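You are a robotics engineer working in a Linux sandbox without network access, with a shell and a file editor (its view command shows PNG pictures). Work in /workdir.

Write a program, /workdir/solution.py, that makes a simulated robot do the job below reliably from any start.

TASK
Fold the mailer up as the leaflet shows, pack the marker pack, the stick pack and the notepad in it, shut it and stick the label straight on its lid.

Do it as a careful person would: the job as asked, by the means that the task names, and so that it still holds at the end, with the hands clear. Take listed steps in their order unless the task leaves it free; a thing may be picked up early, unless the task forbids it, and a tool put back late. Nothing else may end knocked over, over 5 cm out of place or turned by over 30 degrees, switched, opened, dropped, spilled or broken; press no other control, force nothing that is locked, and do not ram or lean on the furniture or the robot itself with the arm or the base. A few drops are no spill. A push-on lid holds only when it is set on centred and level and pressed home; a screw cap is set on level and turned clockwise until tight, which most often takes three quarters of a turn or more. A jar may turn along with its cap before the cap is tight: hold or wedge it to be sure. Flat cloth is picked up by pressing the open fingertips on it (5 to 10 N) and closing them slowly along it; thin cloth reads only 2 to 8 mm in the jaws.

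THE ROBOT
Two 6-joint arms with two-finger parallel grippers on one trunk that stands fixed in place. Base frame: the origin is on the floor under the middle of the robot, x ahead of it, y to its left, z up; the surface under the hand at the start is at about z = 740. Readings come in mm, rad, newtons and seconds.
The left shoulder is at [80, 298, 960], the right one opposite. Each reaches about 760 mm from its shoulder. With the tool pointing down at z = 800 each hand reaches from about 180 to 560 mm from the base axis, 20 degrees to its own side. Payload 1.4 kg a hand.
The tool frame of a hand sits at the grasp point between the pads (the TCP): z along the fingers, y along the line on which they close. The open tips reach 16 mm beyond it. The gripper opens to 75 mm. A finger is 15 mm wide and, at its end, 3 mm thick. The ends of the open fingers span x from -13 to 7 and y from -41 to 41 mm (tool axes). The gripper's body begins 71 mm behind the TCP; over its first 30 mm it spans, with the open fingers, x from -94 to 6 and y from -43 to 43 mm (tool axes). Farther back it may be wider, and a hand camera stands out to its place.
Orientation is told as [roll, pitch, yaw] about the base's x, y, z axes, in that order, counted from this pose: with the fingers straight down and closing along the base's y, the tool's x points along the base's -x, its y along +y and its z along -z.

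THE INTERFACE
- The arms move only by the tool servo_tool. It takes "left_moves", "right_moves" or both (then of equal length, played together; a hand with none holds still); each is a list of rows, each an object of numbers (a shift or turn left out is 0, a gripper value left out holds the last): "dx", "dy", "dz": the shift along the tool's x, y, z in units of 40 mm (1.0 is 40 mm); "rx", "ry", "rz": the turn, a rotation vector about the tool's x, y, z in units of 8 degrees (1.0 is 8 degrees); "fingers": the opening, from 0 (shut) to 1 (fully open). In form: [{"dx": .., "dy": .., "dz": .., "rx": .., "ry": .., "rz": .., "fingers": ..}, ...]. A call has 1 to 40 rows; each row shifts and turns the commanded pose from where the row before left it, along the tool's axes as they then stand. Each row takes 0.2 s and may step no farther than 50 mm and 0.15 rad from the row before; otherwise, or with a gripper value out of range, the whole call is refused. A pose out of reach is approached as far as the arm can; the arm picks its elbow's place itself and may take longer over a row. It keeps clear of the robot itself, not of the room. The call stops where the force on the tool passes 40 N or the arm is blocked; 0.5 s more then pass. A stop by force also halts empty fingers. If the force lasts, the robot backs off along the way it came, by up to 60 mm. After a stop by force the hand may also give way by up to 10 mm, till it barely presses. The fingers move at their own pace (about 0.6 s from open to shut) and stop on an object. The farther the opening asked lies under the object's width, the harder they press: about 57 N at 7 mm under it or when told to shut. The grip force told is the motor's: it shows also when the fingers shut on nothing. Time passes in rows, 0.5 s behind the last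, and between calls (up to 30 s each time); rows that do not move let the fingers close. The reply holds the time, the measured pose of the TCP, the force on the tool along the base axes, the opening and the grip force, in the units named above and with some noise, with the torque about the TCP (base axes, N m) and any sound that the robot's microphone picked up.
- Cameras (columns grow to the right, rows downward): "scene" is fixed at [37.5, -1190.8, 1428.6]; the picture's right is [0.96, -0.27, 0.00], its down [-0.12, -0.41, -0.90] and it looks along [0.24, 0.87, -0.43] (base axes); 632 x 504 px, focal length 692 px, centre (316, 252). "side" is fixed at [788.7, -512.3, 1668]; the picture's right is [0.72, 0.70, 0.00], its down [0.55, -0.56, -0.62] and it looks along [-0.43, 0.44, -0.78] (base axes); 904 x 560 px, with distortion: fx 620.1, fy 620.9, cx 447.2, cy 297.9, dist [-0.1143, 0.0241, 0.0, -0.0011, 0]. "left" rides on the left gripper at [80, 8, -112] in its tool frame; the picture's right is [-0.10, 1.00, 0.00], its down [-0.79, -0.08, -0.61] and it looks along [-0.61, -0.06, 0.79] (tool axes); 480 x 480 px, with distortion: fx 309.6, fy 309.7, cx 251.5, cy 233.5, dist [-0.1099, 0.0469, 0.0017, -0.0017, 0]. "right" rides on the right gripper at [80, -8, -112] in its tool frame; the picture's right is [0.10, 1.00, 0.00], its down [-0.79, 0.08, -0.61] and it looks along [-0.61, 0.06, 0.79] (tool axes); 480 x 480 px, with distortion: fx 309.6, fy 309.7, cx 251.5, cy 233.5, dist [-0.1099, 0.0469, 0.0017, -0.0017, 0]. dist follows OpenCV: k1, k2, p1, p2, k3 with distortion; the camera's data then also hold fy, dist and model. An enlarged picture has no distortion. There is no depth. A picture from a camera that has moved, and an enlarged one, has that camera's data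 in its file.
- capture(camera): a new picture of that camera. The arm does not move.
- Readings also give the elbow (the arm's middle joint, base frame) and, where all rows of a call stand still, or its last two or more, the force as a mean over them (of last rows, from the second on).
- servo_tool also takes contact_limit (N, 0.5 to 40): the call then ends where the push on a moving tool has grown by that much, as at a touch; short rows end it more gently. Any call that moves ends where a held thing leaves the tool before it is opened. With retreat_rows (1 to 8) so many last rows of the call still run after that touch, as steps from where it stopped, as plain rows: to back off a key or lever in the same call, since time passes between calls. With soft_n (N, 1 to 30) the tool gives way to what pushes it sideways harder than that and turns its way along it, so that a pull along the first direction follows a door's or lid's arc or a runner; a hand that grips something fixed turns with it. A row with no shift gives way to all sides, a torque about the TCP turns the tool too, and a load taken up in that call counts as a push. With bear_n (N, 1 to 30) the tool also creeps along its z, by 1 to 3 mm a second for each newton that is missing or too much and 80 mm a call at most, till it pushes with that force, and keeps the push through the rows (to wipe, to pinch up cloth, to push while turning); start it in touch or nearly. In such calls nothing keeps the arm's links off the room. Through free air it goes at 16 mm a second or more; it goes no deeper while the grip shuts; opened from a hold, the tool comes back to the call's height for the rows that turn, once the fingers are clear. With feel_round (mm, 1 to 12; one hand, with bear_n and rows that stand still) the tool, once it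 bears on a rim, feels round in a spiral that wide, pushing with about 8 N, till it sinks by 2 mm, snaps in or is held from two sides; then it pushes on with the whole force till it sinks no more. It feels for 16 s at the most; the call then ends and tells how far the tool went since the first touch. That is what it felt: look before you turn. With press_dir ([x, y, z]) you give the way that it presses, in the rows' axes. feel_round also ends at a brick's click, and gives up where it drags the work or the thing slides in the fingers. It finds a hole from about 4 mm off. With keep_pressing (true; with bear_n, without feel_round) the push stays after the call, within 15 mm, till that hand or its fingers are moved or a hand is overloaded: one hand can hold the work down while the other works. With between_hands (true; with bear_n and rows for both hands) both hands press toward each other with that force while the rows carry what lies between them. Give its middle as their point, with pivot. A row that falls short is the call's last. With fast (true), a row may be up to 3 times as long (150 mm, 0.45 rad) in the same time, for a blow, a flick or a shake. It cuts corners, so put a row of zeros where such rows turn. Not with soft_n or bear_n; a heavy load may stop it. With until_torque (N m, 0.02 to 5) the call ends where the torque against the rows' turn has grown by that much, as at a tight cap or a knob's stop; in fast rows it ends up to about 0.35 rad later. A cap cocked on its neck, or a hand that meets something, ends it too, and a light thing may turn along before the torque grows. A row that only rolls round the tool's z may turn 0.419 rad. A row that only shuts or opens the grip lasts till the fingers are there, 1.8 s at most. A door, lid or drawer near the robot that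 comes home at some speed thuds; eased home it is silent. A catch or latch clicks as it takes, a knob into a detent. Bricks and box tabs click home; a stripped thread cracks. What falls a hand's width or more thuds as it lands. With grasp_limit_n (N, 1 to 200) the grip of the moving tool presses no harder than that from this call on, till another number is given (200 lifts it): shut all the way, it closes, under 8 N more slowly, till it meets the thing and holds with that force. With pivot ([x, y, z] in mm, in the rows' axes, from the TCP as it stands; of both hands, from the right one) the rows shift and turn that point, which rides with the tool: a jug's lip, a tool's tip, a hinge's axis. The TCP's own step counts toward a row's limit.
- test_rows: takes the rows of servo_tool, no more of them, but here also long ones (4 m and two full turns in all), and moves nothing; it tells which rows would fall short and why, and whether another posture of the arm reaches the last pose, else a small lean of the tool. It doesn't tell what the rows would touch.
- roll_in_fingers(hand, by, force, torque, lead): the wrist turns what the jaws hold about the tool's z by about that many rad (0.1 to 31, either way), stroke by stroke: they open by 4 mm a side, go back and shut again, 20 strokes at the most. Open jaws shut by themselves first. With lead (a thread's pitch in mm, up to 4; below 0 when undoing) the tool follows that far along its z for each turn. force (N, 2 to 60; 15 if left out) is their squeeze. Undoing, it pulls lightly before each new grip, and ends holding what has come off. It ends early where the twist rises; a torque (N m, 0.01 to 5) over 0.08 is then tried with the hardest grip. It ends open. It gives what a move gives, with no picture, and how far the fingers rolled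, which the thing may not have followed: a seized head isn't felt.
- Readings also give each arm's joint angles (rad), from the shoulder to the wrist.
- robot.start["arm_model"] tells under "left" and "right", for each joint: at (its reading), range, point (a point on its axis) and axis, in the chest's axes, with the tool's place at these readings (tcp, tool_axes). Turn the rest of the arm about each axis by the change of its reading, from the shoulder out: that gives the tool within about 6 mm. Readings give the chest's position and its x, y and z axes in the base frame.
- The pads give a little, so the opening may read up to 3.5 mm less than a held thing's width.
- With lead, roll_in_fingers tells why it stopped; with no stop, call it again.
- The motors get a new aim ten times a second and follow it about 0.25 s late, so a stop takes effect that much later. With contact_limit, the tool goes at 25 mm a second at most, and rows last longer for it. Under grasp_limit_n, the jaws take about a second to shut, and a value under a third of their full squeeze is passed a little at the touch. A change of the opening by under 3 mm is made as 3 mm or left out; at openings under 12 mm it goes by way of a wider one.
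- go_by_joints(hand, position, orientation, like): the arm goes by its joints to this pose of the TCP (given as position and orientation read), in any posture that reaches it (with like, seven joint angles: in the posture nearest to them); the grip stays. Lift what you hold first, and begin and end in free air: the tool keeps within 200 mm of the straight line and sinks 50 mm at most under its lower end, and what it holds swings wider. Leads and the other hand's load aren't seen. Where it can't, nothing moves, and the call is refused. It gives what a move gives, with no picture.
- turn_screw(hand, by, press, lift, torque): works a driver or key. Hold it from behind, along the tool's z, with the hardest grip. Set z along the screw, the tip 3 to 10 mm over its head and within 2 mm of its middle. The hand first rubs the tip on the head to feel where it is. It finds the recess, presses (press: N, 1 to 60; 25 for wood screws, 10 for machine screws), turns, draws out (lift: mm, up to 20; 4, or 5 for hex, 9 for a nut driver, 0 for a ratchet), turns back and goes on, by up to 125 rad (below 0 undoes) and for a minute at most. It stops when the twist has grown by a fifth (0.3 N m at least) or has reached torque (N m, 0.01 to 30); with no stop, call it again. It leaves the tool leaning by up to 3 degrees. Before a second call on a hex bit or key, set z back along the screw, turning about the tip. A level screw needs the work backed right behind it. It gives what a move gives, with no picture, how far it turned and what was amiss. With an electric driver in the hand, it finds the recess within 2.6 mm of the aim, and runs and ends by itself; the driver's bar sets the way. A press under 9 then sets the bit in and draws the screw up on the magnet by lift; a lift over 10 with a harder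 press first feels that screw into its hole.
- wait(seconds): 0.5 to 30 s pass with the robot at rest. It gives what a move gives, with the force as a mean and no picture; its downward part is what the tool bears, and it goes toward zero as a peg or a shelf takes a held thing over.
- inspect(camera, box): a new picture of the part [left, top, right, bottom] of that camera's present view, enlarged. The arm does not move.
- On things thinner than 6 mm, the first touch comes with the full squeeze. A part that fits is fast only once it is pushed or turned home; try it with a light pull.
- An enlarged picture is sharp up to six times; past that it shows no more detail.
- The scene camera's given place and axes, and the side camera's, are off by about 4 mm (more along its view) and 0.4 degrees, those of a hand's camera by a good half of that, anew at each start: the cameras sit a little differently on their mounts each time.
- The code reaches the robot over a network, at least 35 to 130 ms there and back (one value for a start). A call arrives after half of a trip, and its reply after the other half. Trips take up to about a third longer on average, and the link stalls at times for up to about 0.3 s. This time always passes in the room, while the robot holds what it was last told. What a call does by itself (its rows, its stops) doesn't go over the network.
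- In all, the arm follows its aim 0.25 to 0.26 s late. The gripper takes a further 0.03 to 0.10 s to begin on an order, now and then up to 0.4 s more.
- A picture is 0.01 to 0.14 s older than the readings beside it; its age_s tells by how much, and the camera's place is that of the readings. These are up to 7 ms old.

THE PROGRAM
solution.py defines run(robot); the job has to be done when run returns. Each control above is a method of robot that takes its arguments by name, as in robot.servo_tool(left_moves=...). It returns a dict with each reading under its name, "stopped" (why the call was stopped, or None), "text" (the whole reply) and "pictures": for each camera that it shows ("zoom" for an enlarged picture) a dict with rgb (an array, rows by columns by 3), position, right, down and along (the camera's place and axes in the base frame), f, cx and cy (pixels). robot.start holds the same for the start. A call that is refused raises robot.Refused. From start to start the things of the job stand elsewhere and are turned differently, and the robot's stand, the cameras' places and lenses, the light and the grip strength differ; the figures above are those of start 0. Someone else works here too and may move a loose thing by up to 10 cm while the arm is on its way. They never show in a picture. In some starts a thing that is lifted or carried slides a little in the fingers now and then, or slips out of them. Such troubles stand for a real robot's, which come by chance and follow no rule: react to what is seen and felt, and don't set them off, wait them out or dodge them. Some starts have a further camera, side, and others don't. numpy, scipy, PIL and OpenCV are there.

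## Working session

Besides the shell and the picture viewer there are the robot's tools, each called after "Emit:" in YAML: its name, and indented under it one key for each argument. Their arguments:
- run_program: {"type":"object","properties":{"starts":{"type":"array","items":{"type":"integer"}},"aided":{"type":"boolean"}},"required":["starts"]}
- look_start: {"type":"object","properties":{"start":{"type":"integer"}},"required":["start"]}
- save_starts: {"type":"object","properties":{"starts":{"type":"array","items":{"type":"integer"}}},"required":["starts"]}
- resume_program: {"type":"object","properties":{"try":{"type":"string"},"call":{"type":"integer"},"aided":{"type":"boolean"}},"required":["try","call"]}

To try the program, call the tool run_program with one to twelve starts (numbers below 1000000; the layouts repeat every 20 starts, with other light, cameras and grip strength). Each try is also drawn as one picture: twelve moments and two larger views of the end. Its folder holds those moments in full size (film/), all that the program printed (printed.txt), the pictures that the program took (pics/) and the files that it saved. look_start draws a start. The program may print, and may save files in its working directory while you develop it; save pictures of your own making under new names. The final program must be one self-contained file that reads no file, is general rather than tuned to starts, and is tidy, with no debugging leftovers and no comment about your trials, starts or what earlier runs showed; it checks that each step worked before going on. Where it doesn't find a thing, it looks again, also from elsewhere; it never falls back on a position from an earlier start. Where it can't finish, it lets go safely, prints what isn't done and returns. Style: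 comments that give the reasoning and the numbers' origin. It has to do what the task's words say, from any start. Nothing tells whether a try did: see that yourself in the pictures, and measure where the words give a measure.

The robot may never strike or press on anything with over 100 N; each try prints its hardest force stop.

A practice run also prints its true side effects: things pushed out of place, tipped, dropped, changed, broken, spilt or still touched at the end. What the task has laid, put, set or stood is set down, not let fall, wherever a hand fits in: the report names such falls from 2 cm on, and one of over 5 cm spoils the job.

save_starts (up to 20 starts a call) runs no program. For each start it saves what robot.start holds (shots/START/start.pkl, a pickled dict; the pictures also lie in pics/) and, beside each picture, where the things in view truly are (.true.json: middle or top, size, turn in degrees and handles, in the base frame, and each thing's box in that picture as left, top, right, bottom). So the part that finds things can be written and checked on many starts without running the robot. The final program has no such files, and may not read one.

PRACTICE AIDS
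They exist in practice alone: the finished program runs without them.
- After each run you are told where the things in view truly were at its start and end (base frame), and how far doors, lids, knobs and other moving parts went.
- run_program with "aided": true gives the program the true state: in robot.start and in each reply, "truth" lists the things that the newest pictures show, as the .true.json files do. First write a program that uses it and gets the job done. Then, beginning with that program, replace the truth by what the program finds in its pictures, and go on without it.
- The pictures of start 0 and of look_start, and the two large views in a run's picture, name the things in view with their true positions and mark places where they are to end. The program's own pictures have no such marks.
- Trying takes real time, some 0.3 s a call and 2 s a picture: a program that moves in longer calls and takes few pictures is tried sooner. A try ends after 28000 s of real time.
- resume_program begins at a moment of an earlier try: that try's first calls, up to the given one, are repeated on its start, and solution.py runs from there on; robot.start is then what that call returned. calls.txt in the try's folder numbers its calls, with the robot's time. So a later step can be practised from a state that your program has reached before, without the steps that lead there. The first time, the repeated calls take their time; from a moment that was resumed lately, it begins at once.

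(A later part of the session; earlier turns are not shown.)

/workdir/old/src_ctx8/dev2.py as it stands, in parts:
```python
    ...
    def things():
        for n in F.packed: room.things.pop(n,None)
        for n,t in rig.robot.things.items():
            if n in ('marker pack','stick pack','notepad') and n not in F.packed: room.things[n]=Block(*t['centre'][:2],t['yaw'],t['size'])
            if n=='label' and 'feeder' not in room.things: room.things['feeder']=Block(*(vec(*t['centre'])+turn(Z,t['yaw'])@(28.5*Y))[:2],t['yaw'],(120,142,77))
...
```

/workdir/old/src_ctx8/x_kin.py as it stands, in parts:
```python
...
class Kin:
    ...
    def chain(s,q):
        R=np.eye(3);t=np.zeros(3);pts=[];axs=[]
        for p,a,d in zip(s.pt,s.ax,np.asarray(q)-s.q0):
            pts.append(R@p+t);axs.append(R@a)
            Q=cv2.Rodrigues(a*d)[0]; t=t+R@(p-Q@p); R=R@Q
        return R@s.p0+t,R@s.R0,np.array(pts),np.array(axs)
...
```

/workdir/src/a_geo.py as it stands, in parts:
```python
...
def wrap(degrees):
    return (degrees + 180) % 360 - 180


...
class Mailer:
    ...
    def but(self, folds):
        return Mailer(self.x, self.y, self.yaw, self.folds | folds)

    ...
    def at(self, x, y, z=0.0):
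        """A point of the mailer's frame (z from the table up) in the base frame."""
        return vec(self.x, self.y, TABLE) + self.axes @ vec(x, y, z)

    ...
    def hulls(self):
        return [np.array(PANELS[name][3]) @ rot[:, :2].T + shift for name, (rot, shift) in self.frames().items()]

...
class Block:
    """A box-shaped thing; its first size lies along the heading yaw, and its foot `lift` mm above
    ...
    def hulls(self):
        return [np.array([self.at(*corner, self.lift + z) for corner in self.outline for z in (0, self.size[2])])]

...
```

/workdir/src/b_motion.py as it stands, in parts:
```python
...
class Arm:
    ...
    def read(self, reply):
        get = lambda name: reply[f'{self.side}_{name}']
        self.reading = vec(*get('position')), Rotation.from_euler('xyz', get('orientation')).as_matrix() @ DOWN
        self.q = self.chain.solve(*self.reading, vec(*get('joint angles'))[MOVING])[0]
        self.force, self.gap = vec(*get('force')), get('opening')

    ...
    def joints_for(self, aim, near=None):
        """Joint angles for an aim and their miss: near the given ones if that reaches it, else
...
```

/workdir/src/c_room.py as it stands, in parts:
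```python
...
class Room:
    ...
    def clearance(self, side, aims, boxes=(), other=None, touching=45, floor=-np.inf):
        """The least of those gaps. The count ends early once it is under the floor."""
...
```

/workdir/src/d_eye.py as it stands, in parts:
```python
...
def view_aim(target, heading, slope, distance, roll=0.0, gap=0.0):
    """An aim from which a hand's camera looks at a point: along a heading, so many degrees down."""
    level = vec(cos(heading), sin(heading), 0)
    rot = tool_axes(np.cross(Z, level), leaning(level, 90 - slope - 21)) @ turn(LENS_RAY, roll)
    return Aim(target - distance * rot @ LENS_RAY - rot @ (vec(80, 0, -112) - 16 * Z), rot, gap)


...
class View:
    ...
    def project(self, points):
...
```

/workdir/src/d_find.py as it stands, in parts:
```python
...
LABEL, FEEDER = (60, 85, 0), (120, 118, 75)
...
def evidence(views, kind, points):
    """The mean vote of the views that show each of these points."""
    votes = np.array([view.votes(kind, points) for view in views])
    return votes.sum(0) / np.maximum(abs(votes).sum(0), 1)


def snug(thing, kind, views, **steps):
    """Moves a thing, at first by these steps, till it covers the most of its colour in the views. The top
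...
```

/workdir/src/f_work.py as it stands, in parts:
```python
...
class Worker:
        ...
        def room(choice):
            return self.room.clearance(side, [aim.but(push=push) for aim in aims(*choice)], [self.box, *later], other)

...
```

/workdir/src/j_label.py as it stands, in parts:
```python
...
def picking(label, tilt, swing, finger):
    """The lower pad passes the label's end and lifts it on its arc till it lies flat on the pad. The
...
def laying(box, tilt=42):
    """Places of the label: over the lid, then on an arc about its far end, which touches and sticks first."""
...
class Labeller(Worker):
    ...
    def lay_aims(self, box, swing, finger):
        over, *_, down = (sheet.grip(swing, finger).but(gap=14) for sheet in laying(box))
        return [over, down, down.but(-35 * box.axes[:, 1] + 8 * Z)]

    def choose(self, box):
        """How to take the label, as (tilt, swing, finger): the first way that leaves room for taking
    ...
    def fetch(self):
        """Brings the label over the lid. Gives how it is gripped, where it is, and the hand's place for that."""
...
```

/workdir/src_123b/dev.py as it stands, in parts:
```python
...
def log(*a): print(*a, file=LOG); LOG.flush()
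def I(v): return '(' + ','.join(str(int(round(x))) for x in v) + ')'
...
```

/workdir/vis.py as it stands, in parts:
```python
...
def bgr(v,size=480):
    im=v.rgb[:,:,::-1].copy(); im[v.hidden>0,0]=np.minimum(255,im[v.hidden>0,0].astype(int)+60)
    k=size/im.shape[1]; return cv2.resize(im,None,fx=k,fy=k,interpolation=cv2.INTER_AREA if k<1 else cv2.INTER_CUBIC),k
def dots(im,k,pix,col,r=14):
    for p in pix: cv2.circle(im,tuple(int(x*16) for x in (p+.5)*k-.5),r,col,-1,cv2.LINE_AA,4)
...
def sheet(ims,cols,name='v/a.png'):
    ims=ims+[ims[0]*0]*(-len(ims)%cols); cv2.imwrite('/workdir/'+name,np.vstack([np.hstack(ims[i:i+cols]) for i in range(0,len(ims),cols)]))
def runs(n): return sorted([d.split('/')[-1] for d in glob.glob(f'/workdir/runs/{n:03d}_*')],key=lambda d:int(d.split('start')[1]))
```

```bash
cd /workdir && cat src/b_motion.py; sed -n 231,292p src/a_geo.py; grep -n "def view_aim" -A14 src/*.py | cut -d: -f3- | cut -d- -f3-
```

```text
class Aim:
    """A place for one hand: the tool has the axes `rot`, its fingers are `gap` mm apart, and the
    end of one finger (`finger` = -1 or 1 along the tool's y; 0 is midway between the two) is at
    `at`. The hand pushes with the force `push`, at a point that lies `lever` from that end.
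    `box` is the mailer as it will then stand, where the hand has changed it on the way."""

    def __init__(self, at, rot, gap=0.0, finger=0, push=(0, 0, 0), lever=(0, 0, 0), box=None):
        self.at, self.rot, self.gap, self.finger, self.box = np.array(at, float), rot, gap, finger, box
        self.push, self.lever = np.array(push, float), np.array(lever, float)

    def but(self, by=(0, 0, 0), **changes):
        new = Aim(**(vars(self) | changes))
        new.at = new.at + by
        return new

    @property
    def tcp(self):
        return self.at - self.rot @ vec(0, self.finger * max(self.gap, 0) / 2, 16)

    def seen_from(self, finger):
        return self.but(self.rot[:, 1] * (finger - self.finger) * max(self.gap, 0) / 2, finger=finger)

    def toward(self, goal, share):
        own = self.seen_from(goal.finger)
        mix = lambda a, b: a + share * (b - a)
        rot = own.rot @ turn(share * turn_vector(own.rot.T @ goal.rot))
        return Aim(mix(own.at, goal.at), rot, mix(own.gap, goal.gap), goal.finger, mix(own.push, goal.push),
                   mix(own.lever, goal.lever))


class Arm:
    """One arm: what it was last told, what it reads, and how its readings are off."""

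    def __init__(self, start, side):
        self.side, self.chain = side, Chain(start, side)
        self.error, self.true = np.zeros(12), self.chain
        self.load = np.zeros((0, 4))        # spheres of what the jaws carry, in the tool's frame
        self.read(start)
        self.rest()

    def read(self, reply):
        get = lambda name: reply[f'{self.side}_{name}']
        self.reading = vec(*get('position')), Rotation.from_euler('xyz', get('orientation')).as_matrix() @ DOWN
        self.q = self.chain.solve(*self.reading, vec(*get('joint angles'))[MOVING])[0]
        self.force, self.gap = vec(*get('force')), get('opening')

    def rest(self, gap=None):
        """At the start, and after a stop, the command lies where the tool is."""
        self.told, self.aim = self.reading, self.aim_at(self.q, self.gap if gap is None else gap)
        self.wanted, self.drag, self.unsure = self.q, np.zeros(6), False

    def fall_short(self):
        """Where the robot ends a call short of its aims, the command is left at a pose that can only
        be guessed from the readings."""
        self.wanted, self.unsure = self.q, True
        self.aim = self.aim_at(self.q, self.aim.gap).but(push=self.aim.push, lever=self.aim.lever)
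        self.told = self.command(self.aim)

    def correct(self):
        """Takes up the errors found so far."""
        self.true = self.chain.off_by(self.error)
        self.aim = self.aim_at(self.wanted, self.aim.gap).but(push=self.aim.push, lever=self.aim.lever)

    def aim_at(self, q, gap):
        position, rot = self.true.pose(q)
        return Aim(position + 16 * rot[:, 2], rot, gap)

    def here(self, finger=0):
        return self.aim_at(self.q, self.gap).seen_from(finger)

    def joints_for(self, aim, near=None):
        """Joint angles for an aim and their miss: near the given ones if that reaches it, else
        from a half-bent arm that points at the aim."""
        found = [] if near is None else [self.true.solve(aim.tcp, aim.rot, near)]
        if not found or found[0][1] > 1:
            way = aim.at - self.true.points[0]
            q = np.r_[np.arctan2(way[1], way[0]) * self.true.axes[0, 2], np.radians([35, 100, 45, 90, 0])]
            found.append(self.true.solve(aim.tcp, aim.rot, q))
        return min(found, key=lambda result: round(result[1] / 3))

    def bulks(self, aims):
        """For each aim what the arm fills, as (true spheres, spheres as read and as told); None
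        where the aim is out of reach."""
        q, (low, high) = None, self.chain.limits.T
        for aim in aims:
            q, miss = self.joints_for(aim, q)
            asked = q + self.true.give(q, aim.at + aim.lever, aim.push)
            within = miss < 1 and (asked > low + 0.04).all() and (asked < high - 0.04).all() and self.chain.handy(q)
            yield self.bulk(q, aim.gap, *[asked][:int(aim.push.any())]) if within else None

    def bulk(self, q, gap, *asked):
        return (self.true.spheres(q, gap, self.load),
                np.vstack([self.chain.spheres(own, gap, self.load[:0]) for own in (q, *asked)]))

    def sweep(self, aims=()):
        """All that the arm fills at these aims, or else where it now is."""
        bulks = [bulk for bulk in self.bulks(aims) if bulk] or [self.bulk(self.q, self.gap)]
        return tuple(np.vstack(part) for part in zip(*bulks))

    def reaches(self, aims):
        return all(self.bulks(aims))

    def between(self, start, goal):
        """Aims up to a goal, at most 30 mm apart. The tool turns as it does when the joints turn
        evenly, so it never passes the end of the wrist's range."""
        q0, q1 = (self.joints_for(aim, self.wanted)[0] for aim in (start, goal))
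        count = int(max(np.abs(q1 - q0).max() / 0.13, np.linalg.norm(goal.tcp - start.tcp) / 30)) + 1
        aims = []
        for share in np.arange(1, count) / count:
            rot = self.true.pose(q0 + share * (q1 - q0))[1]
            aims.append(Aim(start.tcp + share * (goal.tcp - start.tcp) + 16 * rot[:, 2], rot,
                            start.gap + share * (goal.gap - start.gap)))
        return aims + [goal]

    def rows_to(self, goal, step, degrees):
        """The wrist follows its aim about 0.1 s later than the big joints do. That throws the fingers off
        their path by half of the way that the wrist alone carries them in a row, so that is kept short too."""
        wrist_only = np.r_[self.wanted[:3], self.joints_for(goal, self.wanted)[0][3:]]
        swing = np.linalg.norm(self.true.pose(wrist_only)[0] - self.true.pose(self.wanted)[0])
        return max(_rows_needed((self.aim.tcp, self.aim.rot), (goal.tcp, goal.rot), step, degrees),
                   int(swing / min(step, 20)) + 1)

    def command(self, aim):
        """The pose to ask for. It lies beyond the aim by what the soft joints give under the push
        and by what friction holds each one back in the way that it is turning."""
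        q, _ = self.joints_for(aim, self.wanted)
        self.drag, self.wanted = np.clip(self.drag + 2 * (q - self.wanted), -FRICTION, FRICTION), q
        asked = q + self.drag + self.true.give(q, aim.at + aim.lever, aim.push)
        return self.chain.pose(np.clip(asked, *self.chain.limits.T))


def _rows_needed(a, b, step, degrees):
    return max(1, int(np.ceil(max(np.linalg.norm(b[0] - a[0]) / step,
                                  np.degrees(np.linalg.norm(turn_vector(a[1].T @ b[1]))) / degrees) - 1e-6)))


class Rig:
    """The robot, moved by aims in the true base frame."""

    def __init__(self, robot):
        self.robot = robot
        self.arms = {side: Arm(robot.start, side) for side in OTHER}
        self.reply, self.clicks = robot.start, 0

    def take(self, reply):
        self.reply = reply
        self.clicks += reply['text'].count('click')
        for arm in self.arms.values():
            arm.read(reply)
        return reply

    def move(self, paths, step=40, degrees=7.5, carrying=False, **options):
        """Leads each hand through its list of aims; lists for both hands are played together.
        step and degrees are the most that an aim advances in a row of 0.2 s."""
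        paths = {side: [path] if isinstance(path, Aim) else list(path) for side, path in paths.items()}
        arms = {side: self.arms[side] for side in paths}
        rows, heading_for = {side: [] for side in paths}, []
        for index in range(max(map(len, paths.values()))):
            goals = {side: path[min(index, len(path) - 1)] for side, path in paths.items()}
            count = max(arms[side].rows_to(goal, step, degrees) for side, goal in goals.items())
            for share in np.arange(1, count + 1) / count:
                ends = {}
                for side, arm in arms.items():
                    aim = arm.aim.toward(goals[side], share)
                    ends[side] = arm.command(aim), aim.gap
                # A change of push moves the command as well: keep that within a row's limits.
                parts = max(_rows_needed(arms[side].told, pose, max(min(45, 1.3 * step), 10), 8.2)
                            for side, (pose, _) in ends.items())
                for side, (pose, gap) in ends.items():
                    rows[side] += self._rows(arms[side].told, pose, parts, gap)
                    arms[side].told = pose
                heading_for += [index] * parts
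            for side, arm in arms.items():
                arm.aim = goals[side]
        for first in range(0, len(next(iter(rows.values()))), 40):
            self.take(self.robot.servo_tool(**{f'{side}_moves': own[first:first + 40]
                                               for side, own in rows.items()}, **options))
            stop = self.reply['stopped']
            if stop:
                row = re.search(r'row (\d+)', self.reply['text'])
                self.after_stop(paths)
                if carrying or 'left the tool' not in stop or not row:
                    return False
                # Card that glides out of the jaws is no mishap.
                index = heading_for[first + int(row[1]) - 1]
                return self.move({side: path[min(index, len(path) - 1):] for side, path in paths.items()},
                                 step, degrees, **options)
            if 'out of reach' in self.reply['text']:
                self.wait(0.5)
                for arm in arms.values():
                    arm.fall_short()
                return False
        return True

    def after_stop(self, moved):
        """A stop sets the commands of both hands to where they are: an idle one bears down again."""
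        idle = {side: arm.aim for side, arm in self.arms.items() if side not in moved and arm.aim.push.any()}
        for arm in self.arms.values():
            arm.rest(arm.aim.gap)
        if idle:
            self.move(idle, step=15)

    def pin(self, side):
        """Gives a hand in free air an absolute command, the pose that it is at."""
        arm = self.arms[side]
        (position, rot), joints = arm.reading, self.reply[f'{side}_joint angles']
        try:
            self.take(self.robot.go_by_joints(hand=side, position=position.tolist(), like=list(joints),
                                              orientation=Rotation.from_matrix(rot @ DOWN).as_euler('xyz').tolist()))
        except self.robot.Refused:
            return
        arm.rest(arm.aim.gap)
        arm.told = position, rot

    @staticmethod
    def _rows(start, end, count, gap):
        spin = turn_vector(start[1].T @ end[1]) / count
        rows = []
        for i in range(count):
            shift = (start[1] @ turn(spin * i)).T @ (end[0] - start[0]) / count
            values = [*shift / 40, *np.degrees(spin) / 8, np.clip(gap / 75, 0, 1)]
            rows.append(dict(zip(('dx', 'dy', 'dz', 'rx', 'ry', 'rz', 'fingers'), map(float, values))))
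        return rows

    def go(self, side, *aims, **options):
        return self.move({side: aims}, **options)

    def wait(self, seconds):
        if self.take(self.robot.wait(seconds=seconds))['stopped']:
            self.after_stop(())

    def touch(self, side, aim, depth=14, force=6):
        """Lowers the fingers in 2 mm steps from the aim till they bear on something. Returns the
        aim at that height, or None. The force reading holds up to 5 N of joint friction."""
        arm = self.arms[side]
        for down in range(0, depth + 1, 2):
            self.go(side, aim.but(-down * Z), step=15)
            if arm.force[2] > force:
                return aim.but(at=vec(*aim.at[:2], arm.here(aim.finger).at[2] + 0.08 * arm.force[2]))
        return None
class Chain:
    """Kinematics of one arm, from the model that the robot gives at the start."""

    def __init__(self, start, side):
        model, chest = start['arm_model'][side], vec(*start['chest position'])
        camera = (92, 8 if side == 'left' else -8, -123)
        self.behind = np.vstack([_beads((-14, 0, -135), camera, 8, 8), [[*camera, 20]],     # camera and roll motor
                                 _beads((-44, 0, -120), (-44, 0, -166), 32, 32)])
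        self.zero = vec(*model['at'])[MOVING]
        self.limits = np.array(model['range'])[MOVING]
        self.points = np.array(model['point'])[MOVING] + chest
        self.axes = np.array([unit(vec(*model['axis'][i])) for i in MOVING])
        self.tcp = vec(*model['tcp']) + chest
        self.tool = Rotation.from_matrix(np.array(model['tool_axes']).T).as_matrix()
        self.ahead, _, points, axes = self.links(self.solve(vec(350, self.points[0, 1], 860), DOWN, self.zero)[0])
        self.levers = np.cross(axes, self.ahead - points)

    def off_by(self, error):
        """The arm as it truly is: six offsets of the joints, then a shift and a turn of the whole.
        Straight ahead of the shoulder the place of the tool reads right, whatever the offsets."""
        true, rot = copy.copy(self), turn(error[9:])
        shift = self.ahead + error[6:9] - error[:6] @ self.levers
        true.points, true.tcp = ((points - self.ahead) @ rot.T + shift for points in (self.points, self.tcp))
        true.zero, true.axes, true.tool = self.zero - error[:6], self.axes @ rot.T, rot @ self.tool
        return true

    def links(self, q):
        rot, shift, points, axes = np.eye(3), np.zeros(3), [], []
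        for point, axis, angle in zip(self.points, self.axes, q - self.zero):
            points.append(rot @ point + shift)
            axes.append(rot @ axis)
            own = turn(axis * angle)
            rot, shift = rot @ own, shift + rot @ (point - own @ point)
        return rot @ self.tcp + shift, rot @ self.tool, np.array(points), np.array(axes)

    def pose(self, q):
        return self.links(q)[:2]

    def solve(self, position, rotation, q):
        """Joint angles near q for a pose, and the miss in mm (a radian counts as 200 mm)."""
        for _ in range(60):
            p, rot, points, axes = self.links(q)
            error = np.r_[position - p, 200 * cv2.Rodrigues(rotation @ rot.T)[0].ravel()]
            if np.abs(error).max() < 0.02:
                break
            jac = np.r_[np.cross(axes, p - points).T, 200 * axes.T]
            step = np.linalg.solve(jac.T @ jac + 25 * np.eye(6), jac.T @ error)
            q = np.clip(q + step * min(1, 0.4 / np.abs(step).max()), *self.limits.T)
        return q, np.linalg.norm(error)

    def give(self, q, point, force):
        """How far the joints give when the tool pushes with this force at this point."""
        _, _, points, axes = self.links(q)
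        return np.cross(axes, point - points) @ force / 1000 / STIFFNESS

    def handy(self, q):
        """Whether the arm is neither folded up so far that its camera meets the upper arm, nor near full
        stretch (the elbow at 14 degrees), where it locks and reads forces wrongly."""
        p, rot, points, _ = self.links(q)
        upper_arm = _beads(points[1], points[2], 45, 38)
        return q[2] > np.radians(30) and sphere_gap(placed(self.behind, p, rot), upper_arm) > 0

def view_aim(target, heading, slope, distance, roll=0.0, gap=0.0):

    level = vec(cos(heading), sin(heading), 0)
    rot = tool_axes(np.cross(Z, level), leaning(level, 90 - slope - 21)) @ turn(LENS_RAY, roll)
    return Aim(target - distance * rot @ LENS_RAY - rot @ (vec(80, 0, -112) - 16 * Z), rot, gap)


@functools.cache


    rows (normal x, normal y, distance)."""
    corners = np.array(outline, float)
    points, normals, sides = [], [], []

        normal = unit(vec(b[1] - a[1], a[0] - b[0]))
```

```bash
cd /workdir && export OMP_NUM_THREADS=1 OPENBLAS_NUM_THREADS=1 && cat > t1.py <<'EOF'
exec(open('vis.py').read())
for r in runs(124):
    try: rig,room,eyes,spy=fetch(r+'/cp_walls')
    except Exception as e: print(r,e); continue
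    box=room.box; arm=rig.arms['left']
    out=[]
    for slope in (80,74,68,62):
        for far in (330,300,270):
            a=view_aim(box.at(0,0,20),box.yaw+90,slope,far)
            out.append(f"{room.clearance('left',[a],[box],touching=0):.0f}")
    print(r,I((box.x,box.y,box.yaw)),' '.join(out))
    if r.endswith('169'):
        for slope in (80,74,68,62):
            for far in (330,300,270):
                a=view_aim(box.at(0,0,20),box.yaw+90,slope,far); q,m=arm.joints_for(a); print(slope,far,I(a.at),I(np.degrees(q)),round(m,1))
        print(np.degrees(arm.chain.limits).T, np.degrees(arm.error[:6]))
EOF
python3 t1.py
```

```text
124_start169 (417,5,263) -inf -inf -inf -inf -inf -inf -inf -inf -9 56 32 15
80 330 (414,5,944) (34,67,8,88,84,31) 98.1
80 300 (419,5,915) (34,70,8,88,84,30) 84.3
80 270 (424,4,885) (34,74,8,88,84,30) 70.5
74 330 (395,7,943) (36,65,8,88,87,33) 80.3
74 300 (403,6,914) (36,69,8,88,87,32) 61.5
74 270 (411,5,885) (35,73,8,88,87,32) 43.2
68 330 (376,10,940) (38,50,37,88,90,35) 26.1
68 300 (387,8,912) (38,52,42,87,90,34) 0.0
68 270 (398,7,884) (37,54,43,83,90,34) 0.0
62 330 (358,12,934) (41,36,63,77,93,38) 0.0
62 300 (372,10,908) (40,39,64,73,93,37) 0.0
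62 270 (386,9,881) (39,43,64,69,93,36) 0.0
[[-148.  -88.    2.  -88.    2. -118.]
 [ 173.  118.  175.   88.  178.  118.]] [ 0.1  0.2 -0.1 -1.8  0.6 -3.3]
124_start175 (388,12,-86) -inf -inf -inf -inf -inf -inf 33 8 -8 57 34 17
124_start177 (386,106,-83) -inf -inf -16 12 -13 -13 33 8 -8 56 33 16
124_start180 (399,15,-96) -inf -inf -inf -inf -inf -inf 33 9 -7 57 34 17
124_start181 (412,13,-91) -inf -inf -inf -inf -inf -inf -inf -inf -11 54 30 13
124_start182 (388,27,-91) -inf -inf -inf -inf -inf -inf 33 8 -8 56 33 16
124_start183 (443,14,-88) -inf -inf -inf -inf -inf -inf 31 5 -11 54 30 13
124_start184 (390,194,-75) -inf -11 -15 12 -13 -13 33 7 -9 56 33 16
124_start185 (422,73,-97) -inf -inf -inf -inf -13 -15 31 5 -11 54 31 14
124_start186 (396,40,-91) -inf -inf -inf -inf -inf -inf 33 8 -8 56 33 16
124_start187 (378,71,-98) -inf -inf -inf -inf -14 -14 32 6 -10 55 32 15
124_start188 (393,59,-90) -inf -inf -inf 11 -13 -15 32 6 -10 55 31 14
```

```bash
cd /workdir && export OMP_NUM_THREADS=1 OPENBLAS_NUM_THREADS=1 && grep -h " IK" runs/12[0-4]_*/log.txt | cut -c1-120 | head -20; cat > t1.py <<'EOF'
exec(open('vis.py').read())
rig,room,eyes,spy=fetch('124_start181/cp_shut'); print('before',vars(eyes.label))
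rig,room,eyes,spy=fetch('124_start181/cp_label'); print('after',vars(eyes.label))
print(spy.things['label'],spy.things['label feeder'])
rec=[v for v in fetch('124_start181/rec') if v.tag=='label']
ims=[]
for v in rec:
    print(v.n,v.name)
    im,k=bgr(v,400)
    h=eyes.label.hulls()[0]; dots(im,k,v.project(h),(0,0,255),40)
    t=spy.things['label']; b=Block(*t['centre'][:2],t['yaw'],LABEL,75); dots(im,k,v.project(b.hulls()[0]),(255,0,0),30)
    cv2.putText(im,f'{v.n} {v.name}',(3,14),0,.5,(0,255,255),1); ims.append(im[:400])
sheet(ims,3)
EOF
python3 t1.py
```

```text
  #918 let_go r(24,23,97) e(1,-6,-1) F(-1,1,-2) o37  IK4  > 
  #907 let_go l(11,29,97) e(11,4,0) F(0,-1,1) o0  IK1  > 
  #637 travel l(26,45,195) e(26,48,-10) F(-2,-4,4) o47  IK96  > at=(427,-1,-93,3) lid=-1
  #678 travel l(29,50,201) e(29,53,-4) F(0,2,12) o49  IK97  > lid=-6
  #751 travel l(26,45,191) e(26,48,-13) F(0,0,1) o57  IK97  > at=(422,-3,-95,2) lid=-5
  #726 attempt l(-159,28,181) e(-3,7,-1) F(2,-6,0) o58  IK2  > at=(418,66,-98,0) wing-=94
  #207 travel r(137,-83,74) e(1,-3,0) F(1,1,1) o71  IK6  > 
  #208 pinch r(137,-83,30) e(1,-1,1) F(1,1,2) o71  IK7  > 
  #209 pinch r(134,-78,29) e(-2,5,-1) F(0,3,-1) o2  IK7  > at=(364,14,-111,0) front=88 frontE+=27
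  #207 travel r(137,-82,73) e(0,-3,-1) F(1,-1,2) o70  IK2  > 
  #208 pinch r(138,-84,28) e(2,-3,-1) F(0,0,1) o70  IK3  > 
  #209 pinch r(134,-73,27) e(-3,8,-2) F(0,3,1) o2  IK3  > at=(371,12,-109,0) front=88 frontE+=24
  #593 travel l(-559,40,406) e(-52,73,37) F(2,-2,-1) o48  IK192  > 
  #177 let_go r(18,39,10) e(-4,17,-21) F(-1,3,-4) o0  IK2  > at=(398,36,-91,0)
  #260 pinch r(139,-82,27) e(3,-1,-2) F(0,1,3) o70  IK1  > 
  #261 pinch r(137,-71,26) e(0,10,-3) F(-1,3,1) o3  IK1  > at=(397,42,-95,0) front=87 frontE+=12
  #663 travel l(23,37,184) e(23,39,-20) F(-1,-3,0) o47  IK76  > at=(421,-25,-89,10) lid=-2
  #703 travel l(24,35,182) e(24,37,-22) F(-1,-2,0) o49  IK77  > at=(418,-26,-90,8) lid=-4 flap=-1
  #742 travel l(24,39,183) e(24,42,-21) F(-1,-2,-1) o57  IK77  > at=(418,-26,-90,8) lid=-5 flap=-2
  #184 travel l(-229,80,376) e(24,96,28) F(0,0,0) o47  IK164  > 
before {'x': np.float64(255.375), 'y': np.float64(-390.0), 'yaw': np.float64(281.25), 'size': array([60., 85.,  0.]), 'lift': 75}
after {'x': np.float64(254.625), 'y': np.float64(-389.625), 'yaw': np.float64(281.0), 'size': array([60., 85.,  0.]), 'lift': 75}
{'name': 'label', 'centre': [257.0, -389.0, 815.0], 'size': [60.0, 85.0, 0.0], 'yaw': -79.0, 'tilt': 0, 'foot_top_z': [814.0, 816.0]} {'name': 'label feeder', 'centre': [296.0, -382.0, 777.0], 'size': [120.0, 118.0, 75.0], 'yaw': -79.0, 'tilt': 0, 'foot_top_z': [740.0, 815.0]}
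896 right
899 right
902 right
924 left
927 left
```

View /workdir/v/a.png

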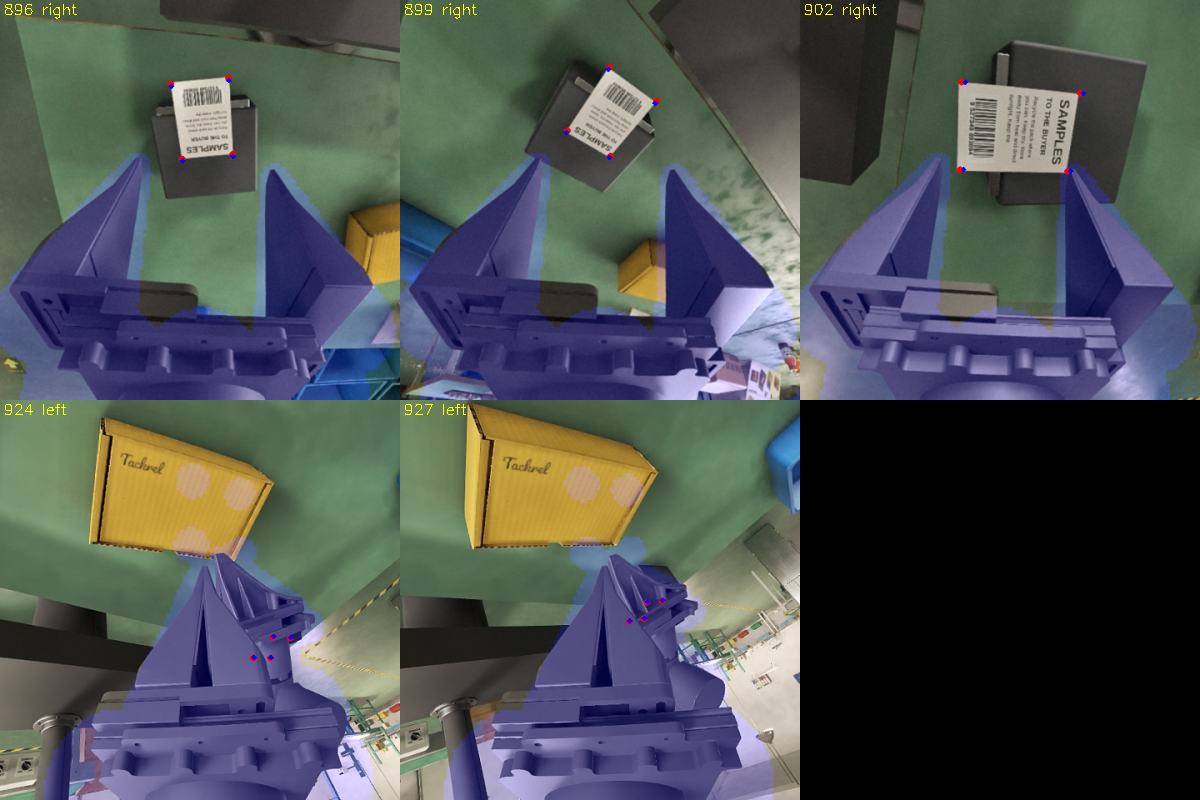

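```bash
cd /workdir && export OMP_NUM_THREADS=1 OPENBLAS_NUM_THREADS=1 && sed -n '/^def looks_like/,/^class Camera/p' src/d_eye.py | head -50; grep -n "def votes" -A14 src/d_eye.py; grep -n "def overlap" -A22 src/d_eye.py; for d in runs/1[12]*_start1{01,21,41,61}; do [ -f $d/log.txt ] && echo $d && grep " pick " $d/log.txt | cut -c1-150; done
```

```text
def looks_like(kind, rgb):
    """Tests of colour, on red and blue against green as shares of the brightness, and on the
    brightness against that of the table. The limits lie between the values measured in pictures."""
    red, green, blue = rgb[:3]
    red, blue, light = (red - green) / (red + green + blue + 30), (blue - green) / (red + green + blue + 30), rgb[3]
    if kind == 'card':
        return np.minimum(red, 0) - blue > 0.115
    if kind == 'table':
        return np.maximum(red, blue) < -0.025
    if kind == 'notepad':
        return (red > 0.05) & (blue > -0.02) & (red > blue + 0.045)
    if kind == 'stick pack':
        return (red > 0.01) & (blue > 0.035) & (blue > red - 0.035)
    grey = (np.maximum(red, blue) > -0.03) & (abs(red) < 0.06) & (abs(blue) < 0.06)
    if kind == 'marker pack':       # black, or white with glare; as paper is white too, that counts for less
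        return grey * np.where(light < 1.25, 1, 0.65).astype(np.float32)
    return grey & (light > 1.25 if kind == 'label' else light < 1.1)


def camera_pose(picture):
    axes = np.column_stack([picture[name] for name in ('right', 'down', 'along')])
    return vec(*picture['position']), Rotation.from_matrix(axes).as_matrix()


def view_aim(target, heading, slope, distance, roll=0.0, gap=0.0):
    """An aim from which a hand's camera looks at a point: along a heading, so many degrees down."""
    level = vec(cos(heading), sin(heading), 0)
    rot = tool_axes(np.cross(Z, level), leaning(level, 90 - slope - 21)) @ turn(LENS_RAY, roll)
    return Aim(target - distance * rot @ LENS_RAY - rot @ (vec(80, 0, -112) - 16 * Z), rot, gap)


@functools.cache
def rim(outline):
    """For a convex outline: points every 5 mm on it with their outward normals, and its sides as
    rows (normal x, normal y, distance)."""
    corners = np.array(outline, float)
    points, normals, sides = [], [], []
    for a, b in zip(corners, np.roll(corners, -1, 0)):
        normal = unit(vec(b[1] - a[1], a[0] - b[0]))
        normal *= np.sign(normal @ (a - corners.mean(0)))
        count = int(np.linalg.norm(b - a) / 5)
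        points += [a + (b - a) * (i + 0.5) / count for i in range(count)]
        normals += [normal] * count
        sides.append([*normal, normal @ a])
    flat = lambda rows: np.c_[np.reshape(rows, (-1, 2)), np.zeros(len(rows))]
    return flat(points), flat(normals), np.array(sides + sides[:1] * (SIDES - len(sides)))


class Solid:
    """A thing as convex slabs, for casting rays at it."""
186:    def votes(self, kind, points):
187-        """1 for the points that have the colour of this kind, -1 for the others, 0 for unseen ones."""
188-        rgb, free = self.colours(points)
189-        return free * (np.float32(2) * looks_like(kind, rgb) - 1)
190-
191-    def overlap(self, kind, hulls):
192-        """How much more of this kind than of others the hulls of these sets of points cover, in pixels of
193-        a picture of half the size and without distortion."""
194-        (eye, axes), (fx, fy, cx, cy) = self.pose(), self.lens
195-        if kind not in self.maps:
196-            v, u = np.mgrid[:len(self.rgb):2, :self.rgb.shape[1]:2]
197-            rays = np.stack([(u - cx) / fx, (v - cy) / fy, np.ones(u.shape)], -1) @ axes.T
198-            self.maps[kind] = self.votes(kind, eye + rays)
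199-        mask = np.zeros(self.maps[kind].shape, np.uint8)
200-        for points in hulls:
191:    def overlap(self, kind, hulls):
192-        """How much more of this kind than of others the hulls of these sets of points cover, in pixels of
193-        a picture of half the size and without distortion."""
194-        (eye, axes), (fx, fy, cx, cy) = self.pose(), self.lens
195-        if kind not in self.maps:
196-            v, u = np.mgrid[:len(self.rgb):2, :self.rgb.shape[1]:2]
197-            rays = np.stack([(u - cx) / fx, (v - cy) / fy, np.ones(u.shape)], -1) @ axes.T
198-            self.maps[kind] = self.votes(kind, eye + rays)
199-        mask = np.zeros(self.maps[kind].shape, np.uint8)
200-        for points in hulls:
201-            ahead = (points - eye) @ axes
202-            pixels = ahead[:, :2] / np.maximum(ahead[:, 2:], 20) * (fx, fy) + (cx, cy)
203-            cv2.fillConvexPoly(mask, cv2.convexHull(np.int32(pixels * 8)), 1, shift=4)
204-        return self.maps[kind][mask > 0].sum()
205-
206-    def match(self, solid, reach, inner=False):
207-        """Looks across each edge of the mailer, so many mm each way, for the nearest step from card
208-        to something else; with `inner` also, where card lies behind card, for a step in brightness.
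209-        Gives the edge points in sight and the steps' offsets (nan: none)."""
210-        eye, _ = self.pose()
211-        index, local, way, clear = solid.edges(eye)
212-        points = solid.place(index, local)
213-        seen = (clear | inner) & self.free(self.project(points[None]))[0] if len(points) else clear
runs/122_start161
  .#949 pick r(324,-346,68) e(1,2,1) F(0,-1,1) o75    > 
  .#950 pick r(323,-319,95) e(-3,-1,5) F(-2,-1,-2) o75    > L=(266,-387,829,-79,0,815,843)
  .#951 pick r(324,-320,94) e(-2,-2,4) F(3,2,-1) o14    > L=(266,-388,829,-79,0,815,843)
  .#952 pick r(325,-317,93) e(-2,1,3) F(2,4,1) o0    > L=(267,-387,829,-79,0,815,844)
  .#954 pick r(325,-320,177) e(-1,-2,2) F(0,0,-2) o0    > L=(240,-395,885,-79,80,843,927)
```

```bash
cd /workdir && export OMP_NUM_THREADS=1 OPENBLAS_NUM_THREADS=1 && cat > t1.py <<'EOF'
exec(open('vis.py').read())
for n in (124,123,122):
  for r in runs(n):
    try: rig,room,eyes,spy=fetch(r+'/cp_shut')
    except Exception as e: continue
    L=Labeller(rig,room,eyes); way=L.choose(room.box)
    txt=[l for l in open(f'runs/{r}/log.txt') if ' pick ' in l]
    print(r,int(r.split('start')[1])%20,I((eyes.label.x,eyes.label.y,wrap(eyes.label.yaw))),way,len(txt)//5,txt[1][txt[1].index(' e('):].strip()[:90] if txt else '')
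EOF
python3 t1.py
```

```text
124_start175 15 (581,-488,-78) (45, 0, 1) 1 e(-2,0,-6) F(-1,1,-2) o40    > L=(584,-488,825,-82,0,815,834)
124_start177 17 (288,-285,-101) (72, -30, -1) 1 e(2,-1,4) F(-1,0,-2) o73    > L=(297,-287,829,-99,0,815,842)
124_start180 0 (361,-420,-78) (45, 0, 1) 1 e(0,1,2) F(0,0,-3) o39    > L=(362,-419,825,-77,0,815,836)
124_start181 1 (255,-390,-79) (80, 15, 1) 1 e(-2,0,4) F(-2,-1,0) o75    >
124_start182 2 (480,-359,-58) (45, 0, 1) 1 e(0,-1,-1) F(0,0,-3) o41    > L=(480,-358,824,-59,0,815,833)
124_start183 3 (408,-474,-52) (45, 0, 1) 1 e(-2,0,-1) F(1,-1,-3) o40    > L=(408,-469,825,-52,0,815,835)
124_start184 4 (383,-206,-102) (45, 0, -1) 1 e(2,-2,2) F(0,-1,-3) o40    > L=(389,-206,825,-102,0,815,834)
124_start185 5 (491,-235,-95) (45, 0, -1) 1 e(-1,1,1) F(0,1,-3) o40    > L=(492,-236,825,-95,0,815,835)
124_start186 6 (269,-366,-69) (72, 15, 1) 1 e(0,1,3) F(-1,-2,-1) o73    > L=(277,-361,829,-70,0,815,843)
124_start187 7 (395,-349,-77) (45, 0, 1) 1 e(3,-3,0) F(1,-1,-4) o39    > L=(397,-346,824,-77,0,815,833)
124_start188 8 (398,-378,-84) (45, 0, 1) 1 e(2,-1,-2) F(0,-1,-3) o40    > L=(400,-379,824,-84,0,815,833)
123_start122 2 (478,-361,-59) (45, 0, 1) 1 e(0,-1,1) F(1,0,-3) o39    > L=(481,-357,825,-59,0,815,834)
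123_start142 2 (476,-360,-60) (45, 0, 1) 1 e(1,-1,1) F(1,-1,-2) o40    > L=(480,-358,824,-59,0,815,833)
123_start170 10 (531,-198,-86) (45, 0, -1) 1 e(-6,-6,-7) F(-1,-2,-2) o39    > L=(530,-198,819,-88,0,815,824)
123_start171 11 (287,-311,-96) (80, -30, -1) 1 e(0,-3,3) F(0,-3,1) o73    > L=(294,-311,829,-97,0,815,843)
123_start172 12 (352,-287,-63) (45, 15, 1) 1 e(-4,1,-1) F(1,0,-2) o39    > L=(355,-285,825,-63,0,815,834)
123_start173 13 (516,-413,-113) (45, 0, -1) 1 e(2,-4,-4) F(-1,0,-2) o39    > L=(516,-413,822,-113,0,815,829)
123_start174 14 (637,-240,-122) (45, 0, -1) 1 e(-1,1,-1) F(0,-2,-1) o39    > L=(641,-244,824,-122,0,815,833)
123_start176 16 (421,-369,-82) (45, 0, 1) 1 e(2,0,-2) F(0,0,-4) o39    > L=(422,-368,825,-82,0,815,834)
123_start177 17 (288,-285,-101) (72, -30, -1) 1 e(1,-2,3) F(-1,1,-2) o75    > L=(297,-287,829,-99,0,815,842)
123_start179 19 (507,-336,-72) (45, 0, -1) 1 e(1,1,2) F(0,0,-2) o39    > L=(507,-335,825,-74,0,815,835)
122_start122 2 (479,-361,-59) (45, 0, 1) 1 e(-1,1,0) F(1,1,-3) o39    > L=(480,-358,824,-59,0,815,834)
122_start142 2 (476,-360,-59) (45, 0, 1) 1 e(0,-1,0) F(0,1,-2) o39    > L=(481,-357,825,-59,0,815,834)
122_start158 18 (464,-428,-114) (45, 0, -1) 1 e(0,-1,-4) F(0,0,-3) o41    > L=(464,-427,824,-115,0,815,832)
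122_start160 0 (360,-423,-78) (45, 0, 1) 1 e(1,-3,0) F(0,0,-3) o41    > L=(362,-419,824,-77,0,815,834)
122_start161 1 (258,-392,-79) (72, 15, 1) 1 e(-3,-1,5) F(-2,-1,-2) o75    > L=(266,-387,829,-79,0,815,843)
122_start163 3 (407,-473,-52) (45, 0, 1) 1 e(-3,4,2) F(2,0,-3) o40    > L=(408,-469,825,-52,0,815,836)
122_start164 4 (385,-207,-101) (45, 0, -1) 1 e(4,-3,4) F(0,0,-2) o40    > L=(389,-206,826,-102,0,815,836)
122_start165 5 (490,-235,-95) (45, 0, -1) 1 e(-1,0,-2) F(0,0,-3) o41    > L=(492,-236,825,-95,0,815,835)
122_start166 6 (268,-365,-69) (72, 15, 1) 1 e(-1,-2,2) F(1,0,-3) o74    > L=(277,-361,829,-70,0,815,843)
122_start167 7 (393,-346,-77) (45, 15, 1) 1 e(-1,-2,-1) F(1,0,-3) o40    > L=(397,-347,824,-77,0,815,832)
122_start168 8 (398,-380,-84) (45, 0, 1) 1 e(1,-1,-1) F(1,-1,-4) o39    > L=(402,-379,826,-84,0,815,836)
```

```bash
cd /workdir && export OMP_NUM_THREADS=1 OPENBLAS_NUM_THREADS=1 && grep -n "def achieve" -A16 src/f_work.py; grep -n "def stand_clear" -A22 src/f_work.py; cat > t1.py <<'EOF'
exec(open('vis.py').read())
for r in ('124_start181','123_start171','124_start177','124_start186'):
    rig,room,eyes,spy=fetch(r+'/cp_shut'); L=Labeller(rig,room,eyes); box=room.box
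    print(r)
    for tilt in (65,72,76,80):
        out=[]
        for swing in (0,15,-15,30,-30):
            for finger in (-1,1):
                path=picking(eyes.label,tilt,swing,finger)
                out.append('%.0f/%.0f'%(room.clearance('right',[*path[:2],path[-1],path[-1].but(80*Z)],[box]),room.clearance('right',L.lay_aims(box,swing,finger),[box])))
        print(' ',tilt,*[o for o in out if 'inf' not in o])
EOF
python3 t1.py
```

```text
18:    def achieve(self, what, done, attempt, tries=4):
19-        """Repeats an attempt, which is told how many have failed, till it has worked."""
20-        for failed in range(tries):
21-            if done():
22-                return
23-            attempt(failed)
24-        if not done():
25-            raise Unfinished(f'could not {what}')
26-
27-    def press(self, aims, force):
28-        """Brings fingertips that stand over the card down on it with this force. The height is
29-        known to about 5 mm and an arm gives 1 mm for 2.5 N, so that goes in steps."""
30-        self.rig.move({side: aim.but(-3 * Z) for side, aim in aims.items()}, step=15)
31-        for _ in range(2):
32-            self.rig.move({side: aim.but(push=-force * Z) for side, aim in aims.items()}, step=15)
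33-            aims = {side: aim.but(np.clip((self.rig.arms[side].force[2] - force) / 2.5, -4, 4) * Z)
34-                    for side, aim in aims.items()}
104:    def stand_clear(self):
105-        """Lets go of everything, and takes both hands out to their sides."""
106-        for side in list(self.holding):
107-            self.withdraw(side, max(26, self.rig.arms[side].aim.gap))
108-        for side in [*OTHER, 'left']:       # the right one may have stood in the left one's way
109-            if np.linalg.norm(self.rig.arms[side].here().at - self.room.park(side).at) > 30:
110-                self.room.travel(side, self.room.park(side), apart=0)
111-
112-
113-# ------------------------------------------------------------ sliding the mailer
114-
115-
116-def footprint(box):
117-    """Points around each panel, as seen from above."""
118-    return np.vstack([hull + share * (np.roll(hull, 1, 0) - hull) for hull in box.hulls()
119-                      for share in (0, 0.25, 0.5, 0.75)])
120-
121-
122-def pose_of(box):
123-    return vec(box.x, box.y, box.yaw)
124-
125-
126-class Mover(Worker):
124_start181
  65 -78/18 -63/10 -97/21 9/0
  72 -23/18 -0/10 -98/10 -52/21 8/0 -102/1
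  76 -14/18 13/10 -89/10 -44/21 9/0 -95/1
  80 -10/18 16/10 -79/10 -35/21 11/0 -87/1
123_start171
  65 -74/18 -80/18 -84/21 -64/10 -53/10 -39/0 -27/1
  72 -54/18 -59/18 -62/21 -46/10 -36/10 -27/0 -17/1
  76 -44/18 -49/18 -52/21 -39/10 -30/10 -24/0 -13/1
  80 -37/18 -42/18 -44/21 -33/10 -25/10 -44/19 -20/0 -10/1
124_start177
  65 -55/18 -84/18 -76/21 -79/10 -26/10 -84/19 -62/0 -0/1
  72 -36/18 -62/18 -54/21 -59/10 -13/10 -62/19 -46/0 8/1
  76 -27/18 -52/18 -44/21 -50/10 -8/10 -52/19 -39/0 9/1
  80 -21/18 -45/18 -35/21 -43/10 -4/10 -43/19 -35/0 11/1
124_start186
  65 -46/18 -9/10 9/0
  72 -9/18 12/10 -93/10 8/0 -100/1
  76 -5/18 16/10 -84/10 9/0 -93/1
  80 -0/18 20/10 -75/10 11/0 -86/1
```

```bash
cd /workdir && export OMP_NUM_THREADS=1 OPENBLAS_NUM_THREADS=1 && cat > t1.py <<'EOF'
exec(open('vis.py').read())
def stats(views,sheet):
    corners, shares = sheet.hulls()[0], np.linspace(0.1, 0.9, 9)
    length, width = corners[1:3] - corners[0]
    inside = corners[0] + shares[:, None, None] * length + shares[:, None] * width
    e=evidence(views,'label',inside); bg=np.maximum(evidence(views,'card',inside),evidence(views,'table',inside))
    return f"lab {e.mean():+.2f} pos {(e>0).mean():.2f} neg {(e<0).mean():.2f} bg {(bg>0).mean():.2f}"
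for n in (124,123,122):
  for r in runs(n):
    try: rig,room,eyes,spy=fetch(r+'/cp_shut'); rec=fetch(r+'/rec')
    except Exception as e: continue
    views=[v for v in rec if v.tag=='label' and v.name=='left'][-2:]
    if not views: continue
    g=laying(room.box)[0]; s=snug(g,'label',views,x=4,y=4,yaw=5,droop=6)
    print(r[4:],len(views),stats(views,g),'|',stats(views,s),I(s.origin-g.origin),round(s.droop))
    del rec
EOF
python3 t1.py
```

```text
start175 2 lab +0.58 pos 0.63 neg 0.05 bg 0.05 | lab +0.73 pos 0.73 neg 0.00 bg 0.00 (-1,4,0) 19
start177 2 lab +0.72 pos 0.74 neg 0.02 bg 0.00 | lab +0.74 pos 0.74 neg 0.00 bg 0.00 (0,0,0) 2
start180 2 lab +0.69 pos 0.73 neg 0.04 bg 0.00 | lab +0.59 pos 0.67 neg 0.07 bg 0.00 (-1,0,1) 7
start181 2 lab -0.77 pos 0.00 neg 0.77 bg 0.73 | lab -0.14 pos 0.00 neg 0.14 bg 0.10 (-2,-12,5) 85
start182 2 lab +0.75 pos 0.75 neg 0.00 bg 0.00 | lab +0.79 pos 0.79 neg 0.00 bg 0.00 (0,0,0) 12
start183 2 lab +0.64 pos 0.70 neg 0.06 bg 0.00 | lab +0.64 pos 0.67 neg 0.02 bg 0.00 (-1,-4,2) 8
start184 2 lab +0.68 pos 0.72 neg 0.04 bg 0.00 | lab +0.72 pos 0.72 neg 0.00 bg 0.00 (-1,0,1) 2
start185 2 lab +0.64 pos 0.65 neg 0.01 bg 0.00 | lab +0.58 pos 0.63 neg 0.05 bg 0.00 (1,-4,-1) 7
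start186 2 lab +0.70 pos 0.73 neg 0.02 bg 0.00 | lab +0.68 pos 0.70 neg 0.02 bg 0.00 (2,-5,-1) 7
start187 2 lab +0.77 pos 0.79 neg 0.02 bg 0.00 | lab +0.69 pos 0.70 neg 0.01 bg 0.00 (-1,-4,2) 7
start188 2 lab +0.63 pos 0.65 neg 0.02 bg 0.00 | lab +0.62 pos 0.65 neg 0.04 bg 0.00 (0,0,0) 10
start122 2 lab +0.68 pos 0.69 neg 0.01 bg 0.00 | lab +0.67 pos 0.67 neg 0.00 bg 0.00 (-1,0,1) 7
start142 2 lab +0.73 pos 0.74 neg 0.01 bg 0.00 | lab +0.67 pos 0.67 neg 0.00 bg 0.00 (-4,-1,4) 7
start170 2 lab +0.63 pos 0.64 neg 0.01 bg 0.00 | lab +0.59 pos 0.62 neg 0.02 bg 0.00 (-6,0,5) 7
start171 2 lab +0.74 pos 0.74 neg 0.00 bg 0.00 | lab +0.72 pos 0.73 neg 0.01 bg 0.00 (2,1,-2) 7
start172 2 lab +0.60 pos 0.64 neg 0.04 bg 0.00 | lab +0.63 pos 0.67 neg 0.04 bg 0.00 (0,0,0) 7
start173 2 lab +0.63 pos 0.68 neg 0.05 bg 0.00 | lab +0.75 pos 0.77 neg 0.01 bg 0.00 (2,-4,-1) 10
start174 2 lab +0.59 pos 0.67 neg 0.07 bg 0.00 | lab +0.65 pos 0.67 neg 0.01 bg 0.00 (-3,-8,3) 7
start176 2 lab +0.73 pos 0.73 neg 0.00 bg 0.00 | lab +0.74 pos 0.74 neg 0.00 bg 0.00 (-2,-1,2) 8
start177 2 lab +0.73 pos 0.73 neg 0.00 bg 0.00 | lab +0.67 pos 0.69 neg 0.02 bg 0.00 (2,-1,-1) 7
start179 2 lab +0.69 pos 0.72 neg 0.02 bg 0.00 | lab +0.70 pos 0.70 neg 0.00 bg 0.00 (-1,0,1) 7
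start122 2 lab +0.69 pos 0.69 neg 0.00 bg 0.00 | lab +0.72 pos 0.72 neg 0.00 bg 0.00 (-1,2,1) 2
start142 2 lab +0.65 pos 0.65 neg 0.00 bg 0.00 | lab +0.65 pos 0.67 neg 0.01 bg 0.00 (-3,4,2) 7
start158 2 lab +0.62 pos 0.64 neg 0.02 bg 0.00 | lab +0.68 pos 0.69 neg 0.01 bg 0.00 (-2,-5,3) 8
start160 2 lab +0.65 pos 0.70 neg 0.05 bg 0.04 | lab +0.72 pos 0.72 neg 0.00 bg 0.00 (-7,-2,7) 8
start161 2 lab +0.73 pos 0.75 neg 0.02 bg 0.00 | lab +0.73 pos 0.74 neg 0.01 bg 0.00 (2,-4,-1) 10
start163 2 lab +0.72 pos 0.72 neg 0.00 bg 0.00 | lab +0.67 pos 0.69 neg 0.02 bg 0.00 (3,-3,-1) 7
start164 2 lab +0.74 pos 0.74 neg 0.00 bg 0.00 | lab +0.68 pos 0.72 neg 0.04 bg 0.00 (0,-2,0) 2
start165 2 lab +0.69 pos 0.69 neg 0.00 bg 0.00 | lab +0.72 pos 0.72 neg 0.00 bg 0.00 (1,-4,0) 6
start166 2 lab +0.68 pos 0.69 neg 0.01 bg 0.00 | lab +0.65 pos 0.69 neg 0.04 bg 0.00 (0,-4,1) 2
start167 2 lab +0.77 pos 0.77 neg 0.00 bg 0.00 | lab +0.75 pos 0.75 neg 0.00 bg 0.00 (0,0,0) 7
start168 2 lab +0.69 pos 0.73 neg 0.04 bg 0.00 | lab +0.67 pos 0.67 neg 0.00 bg 0.00 (-2,-1,2) 7
```

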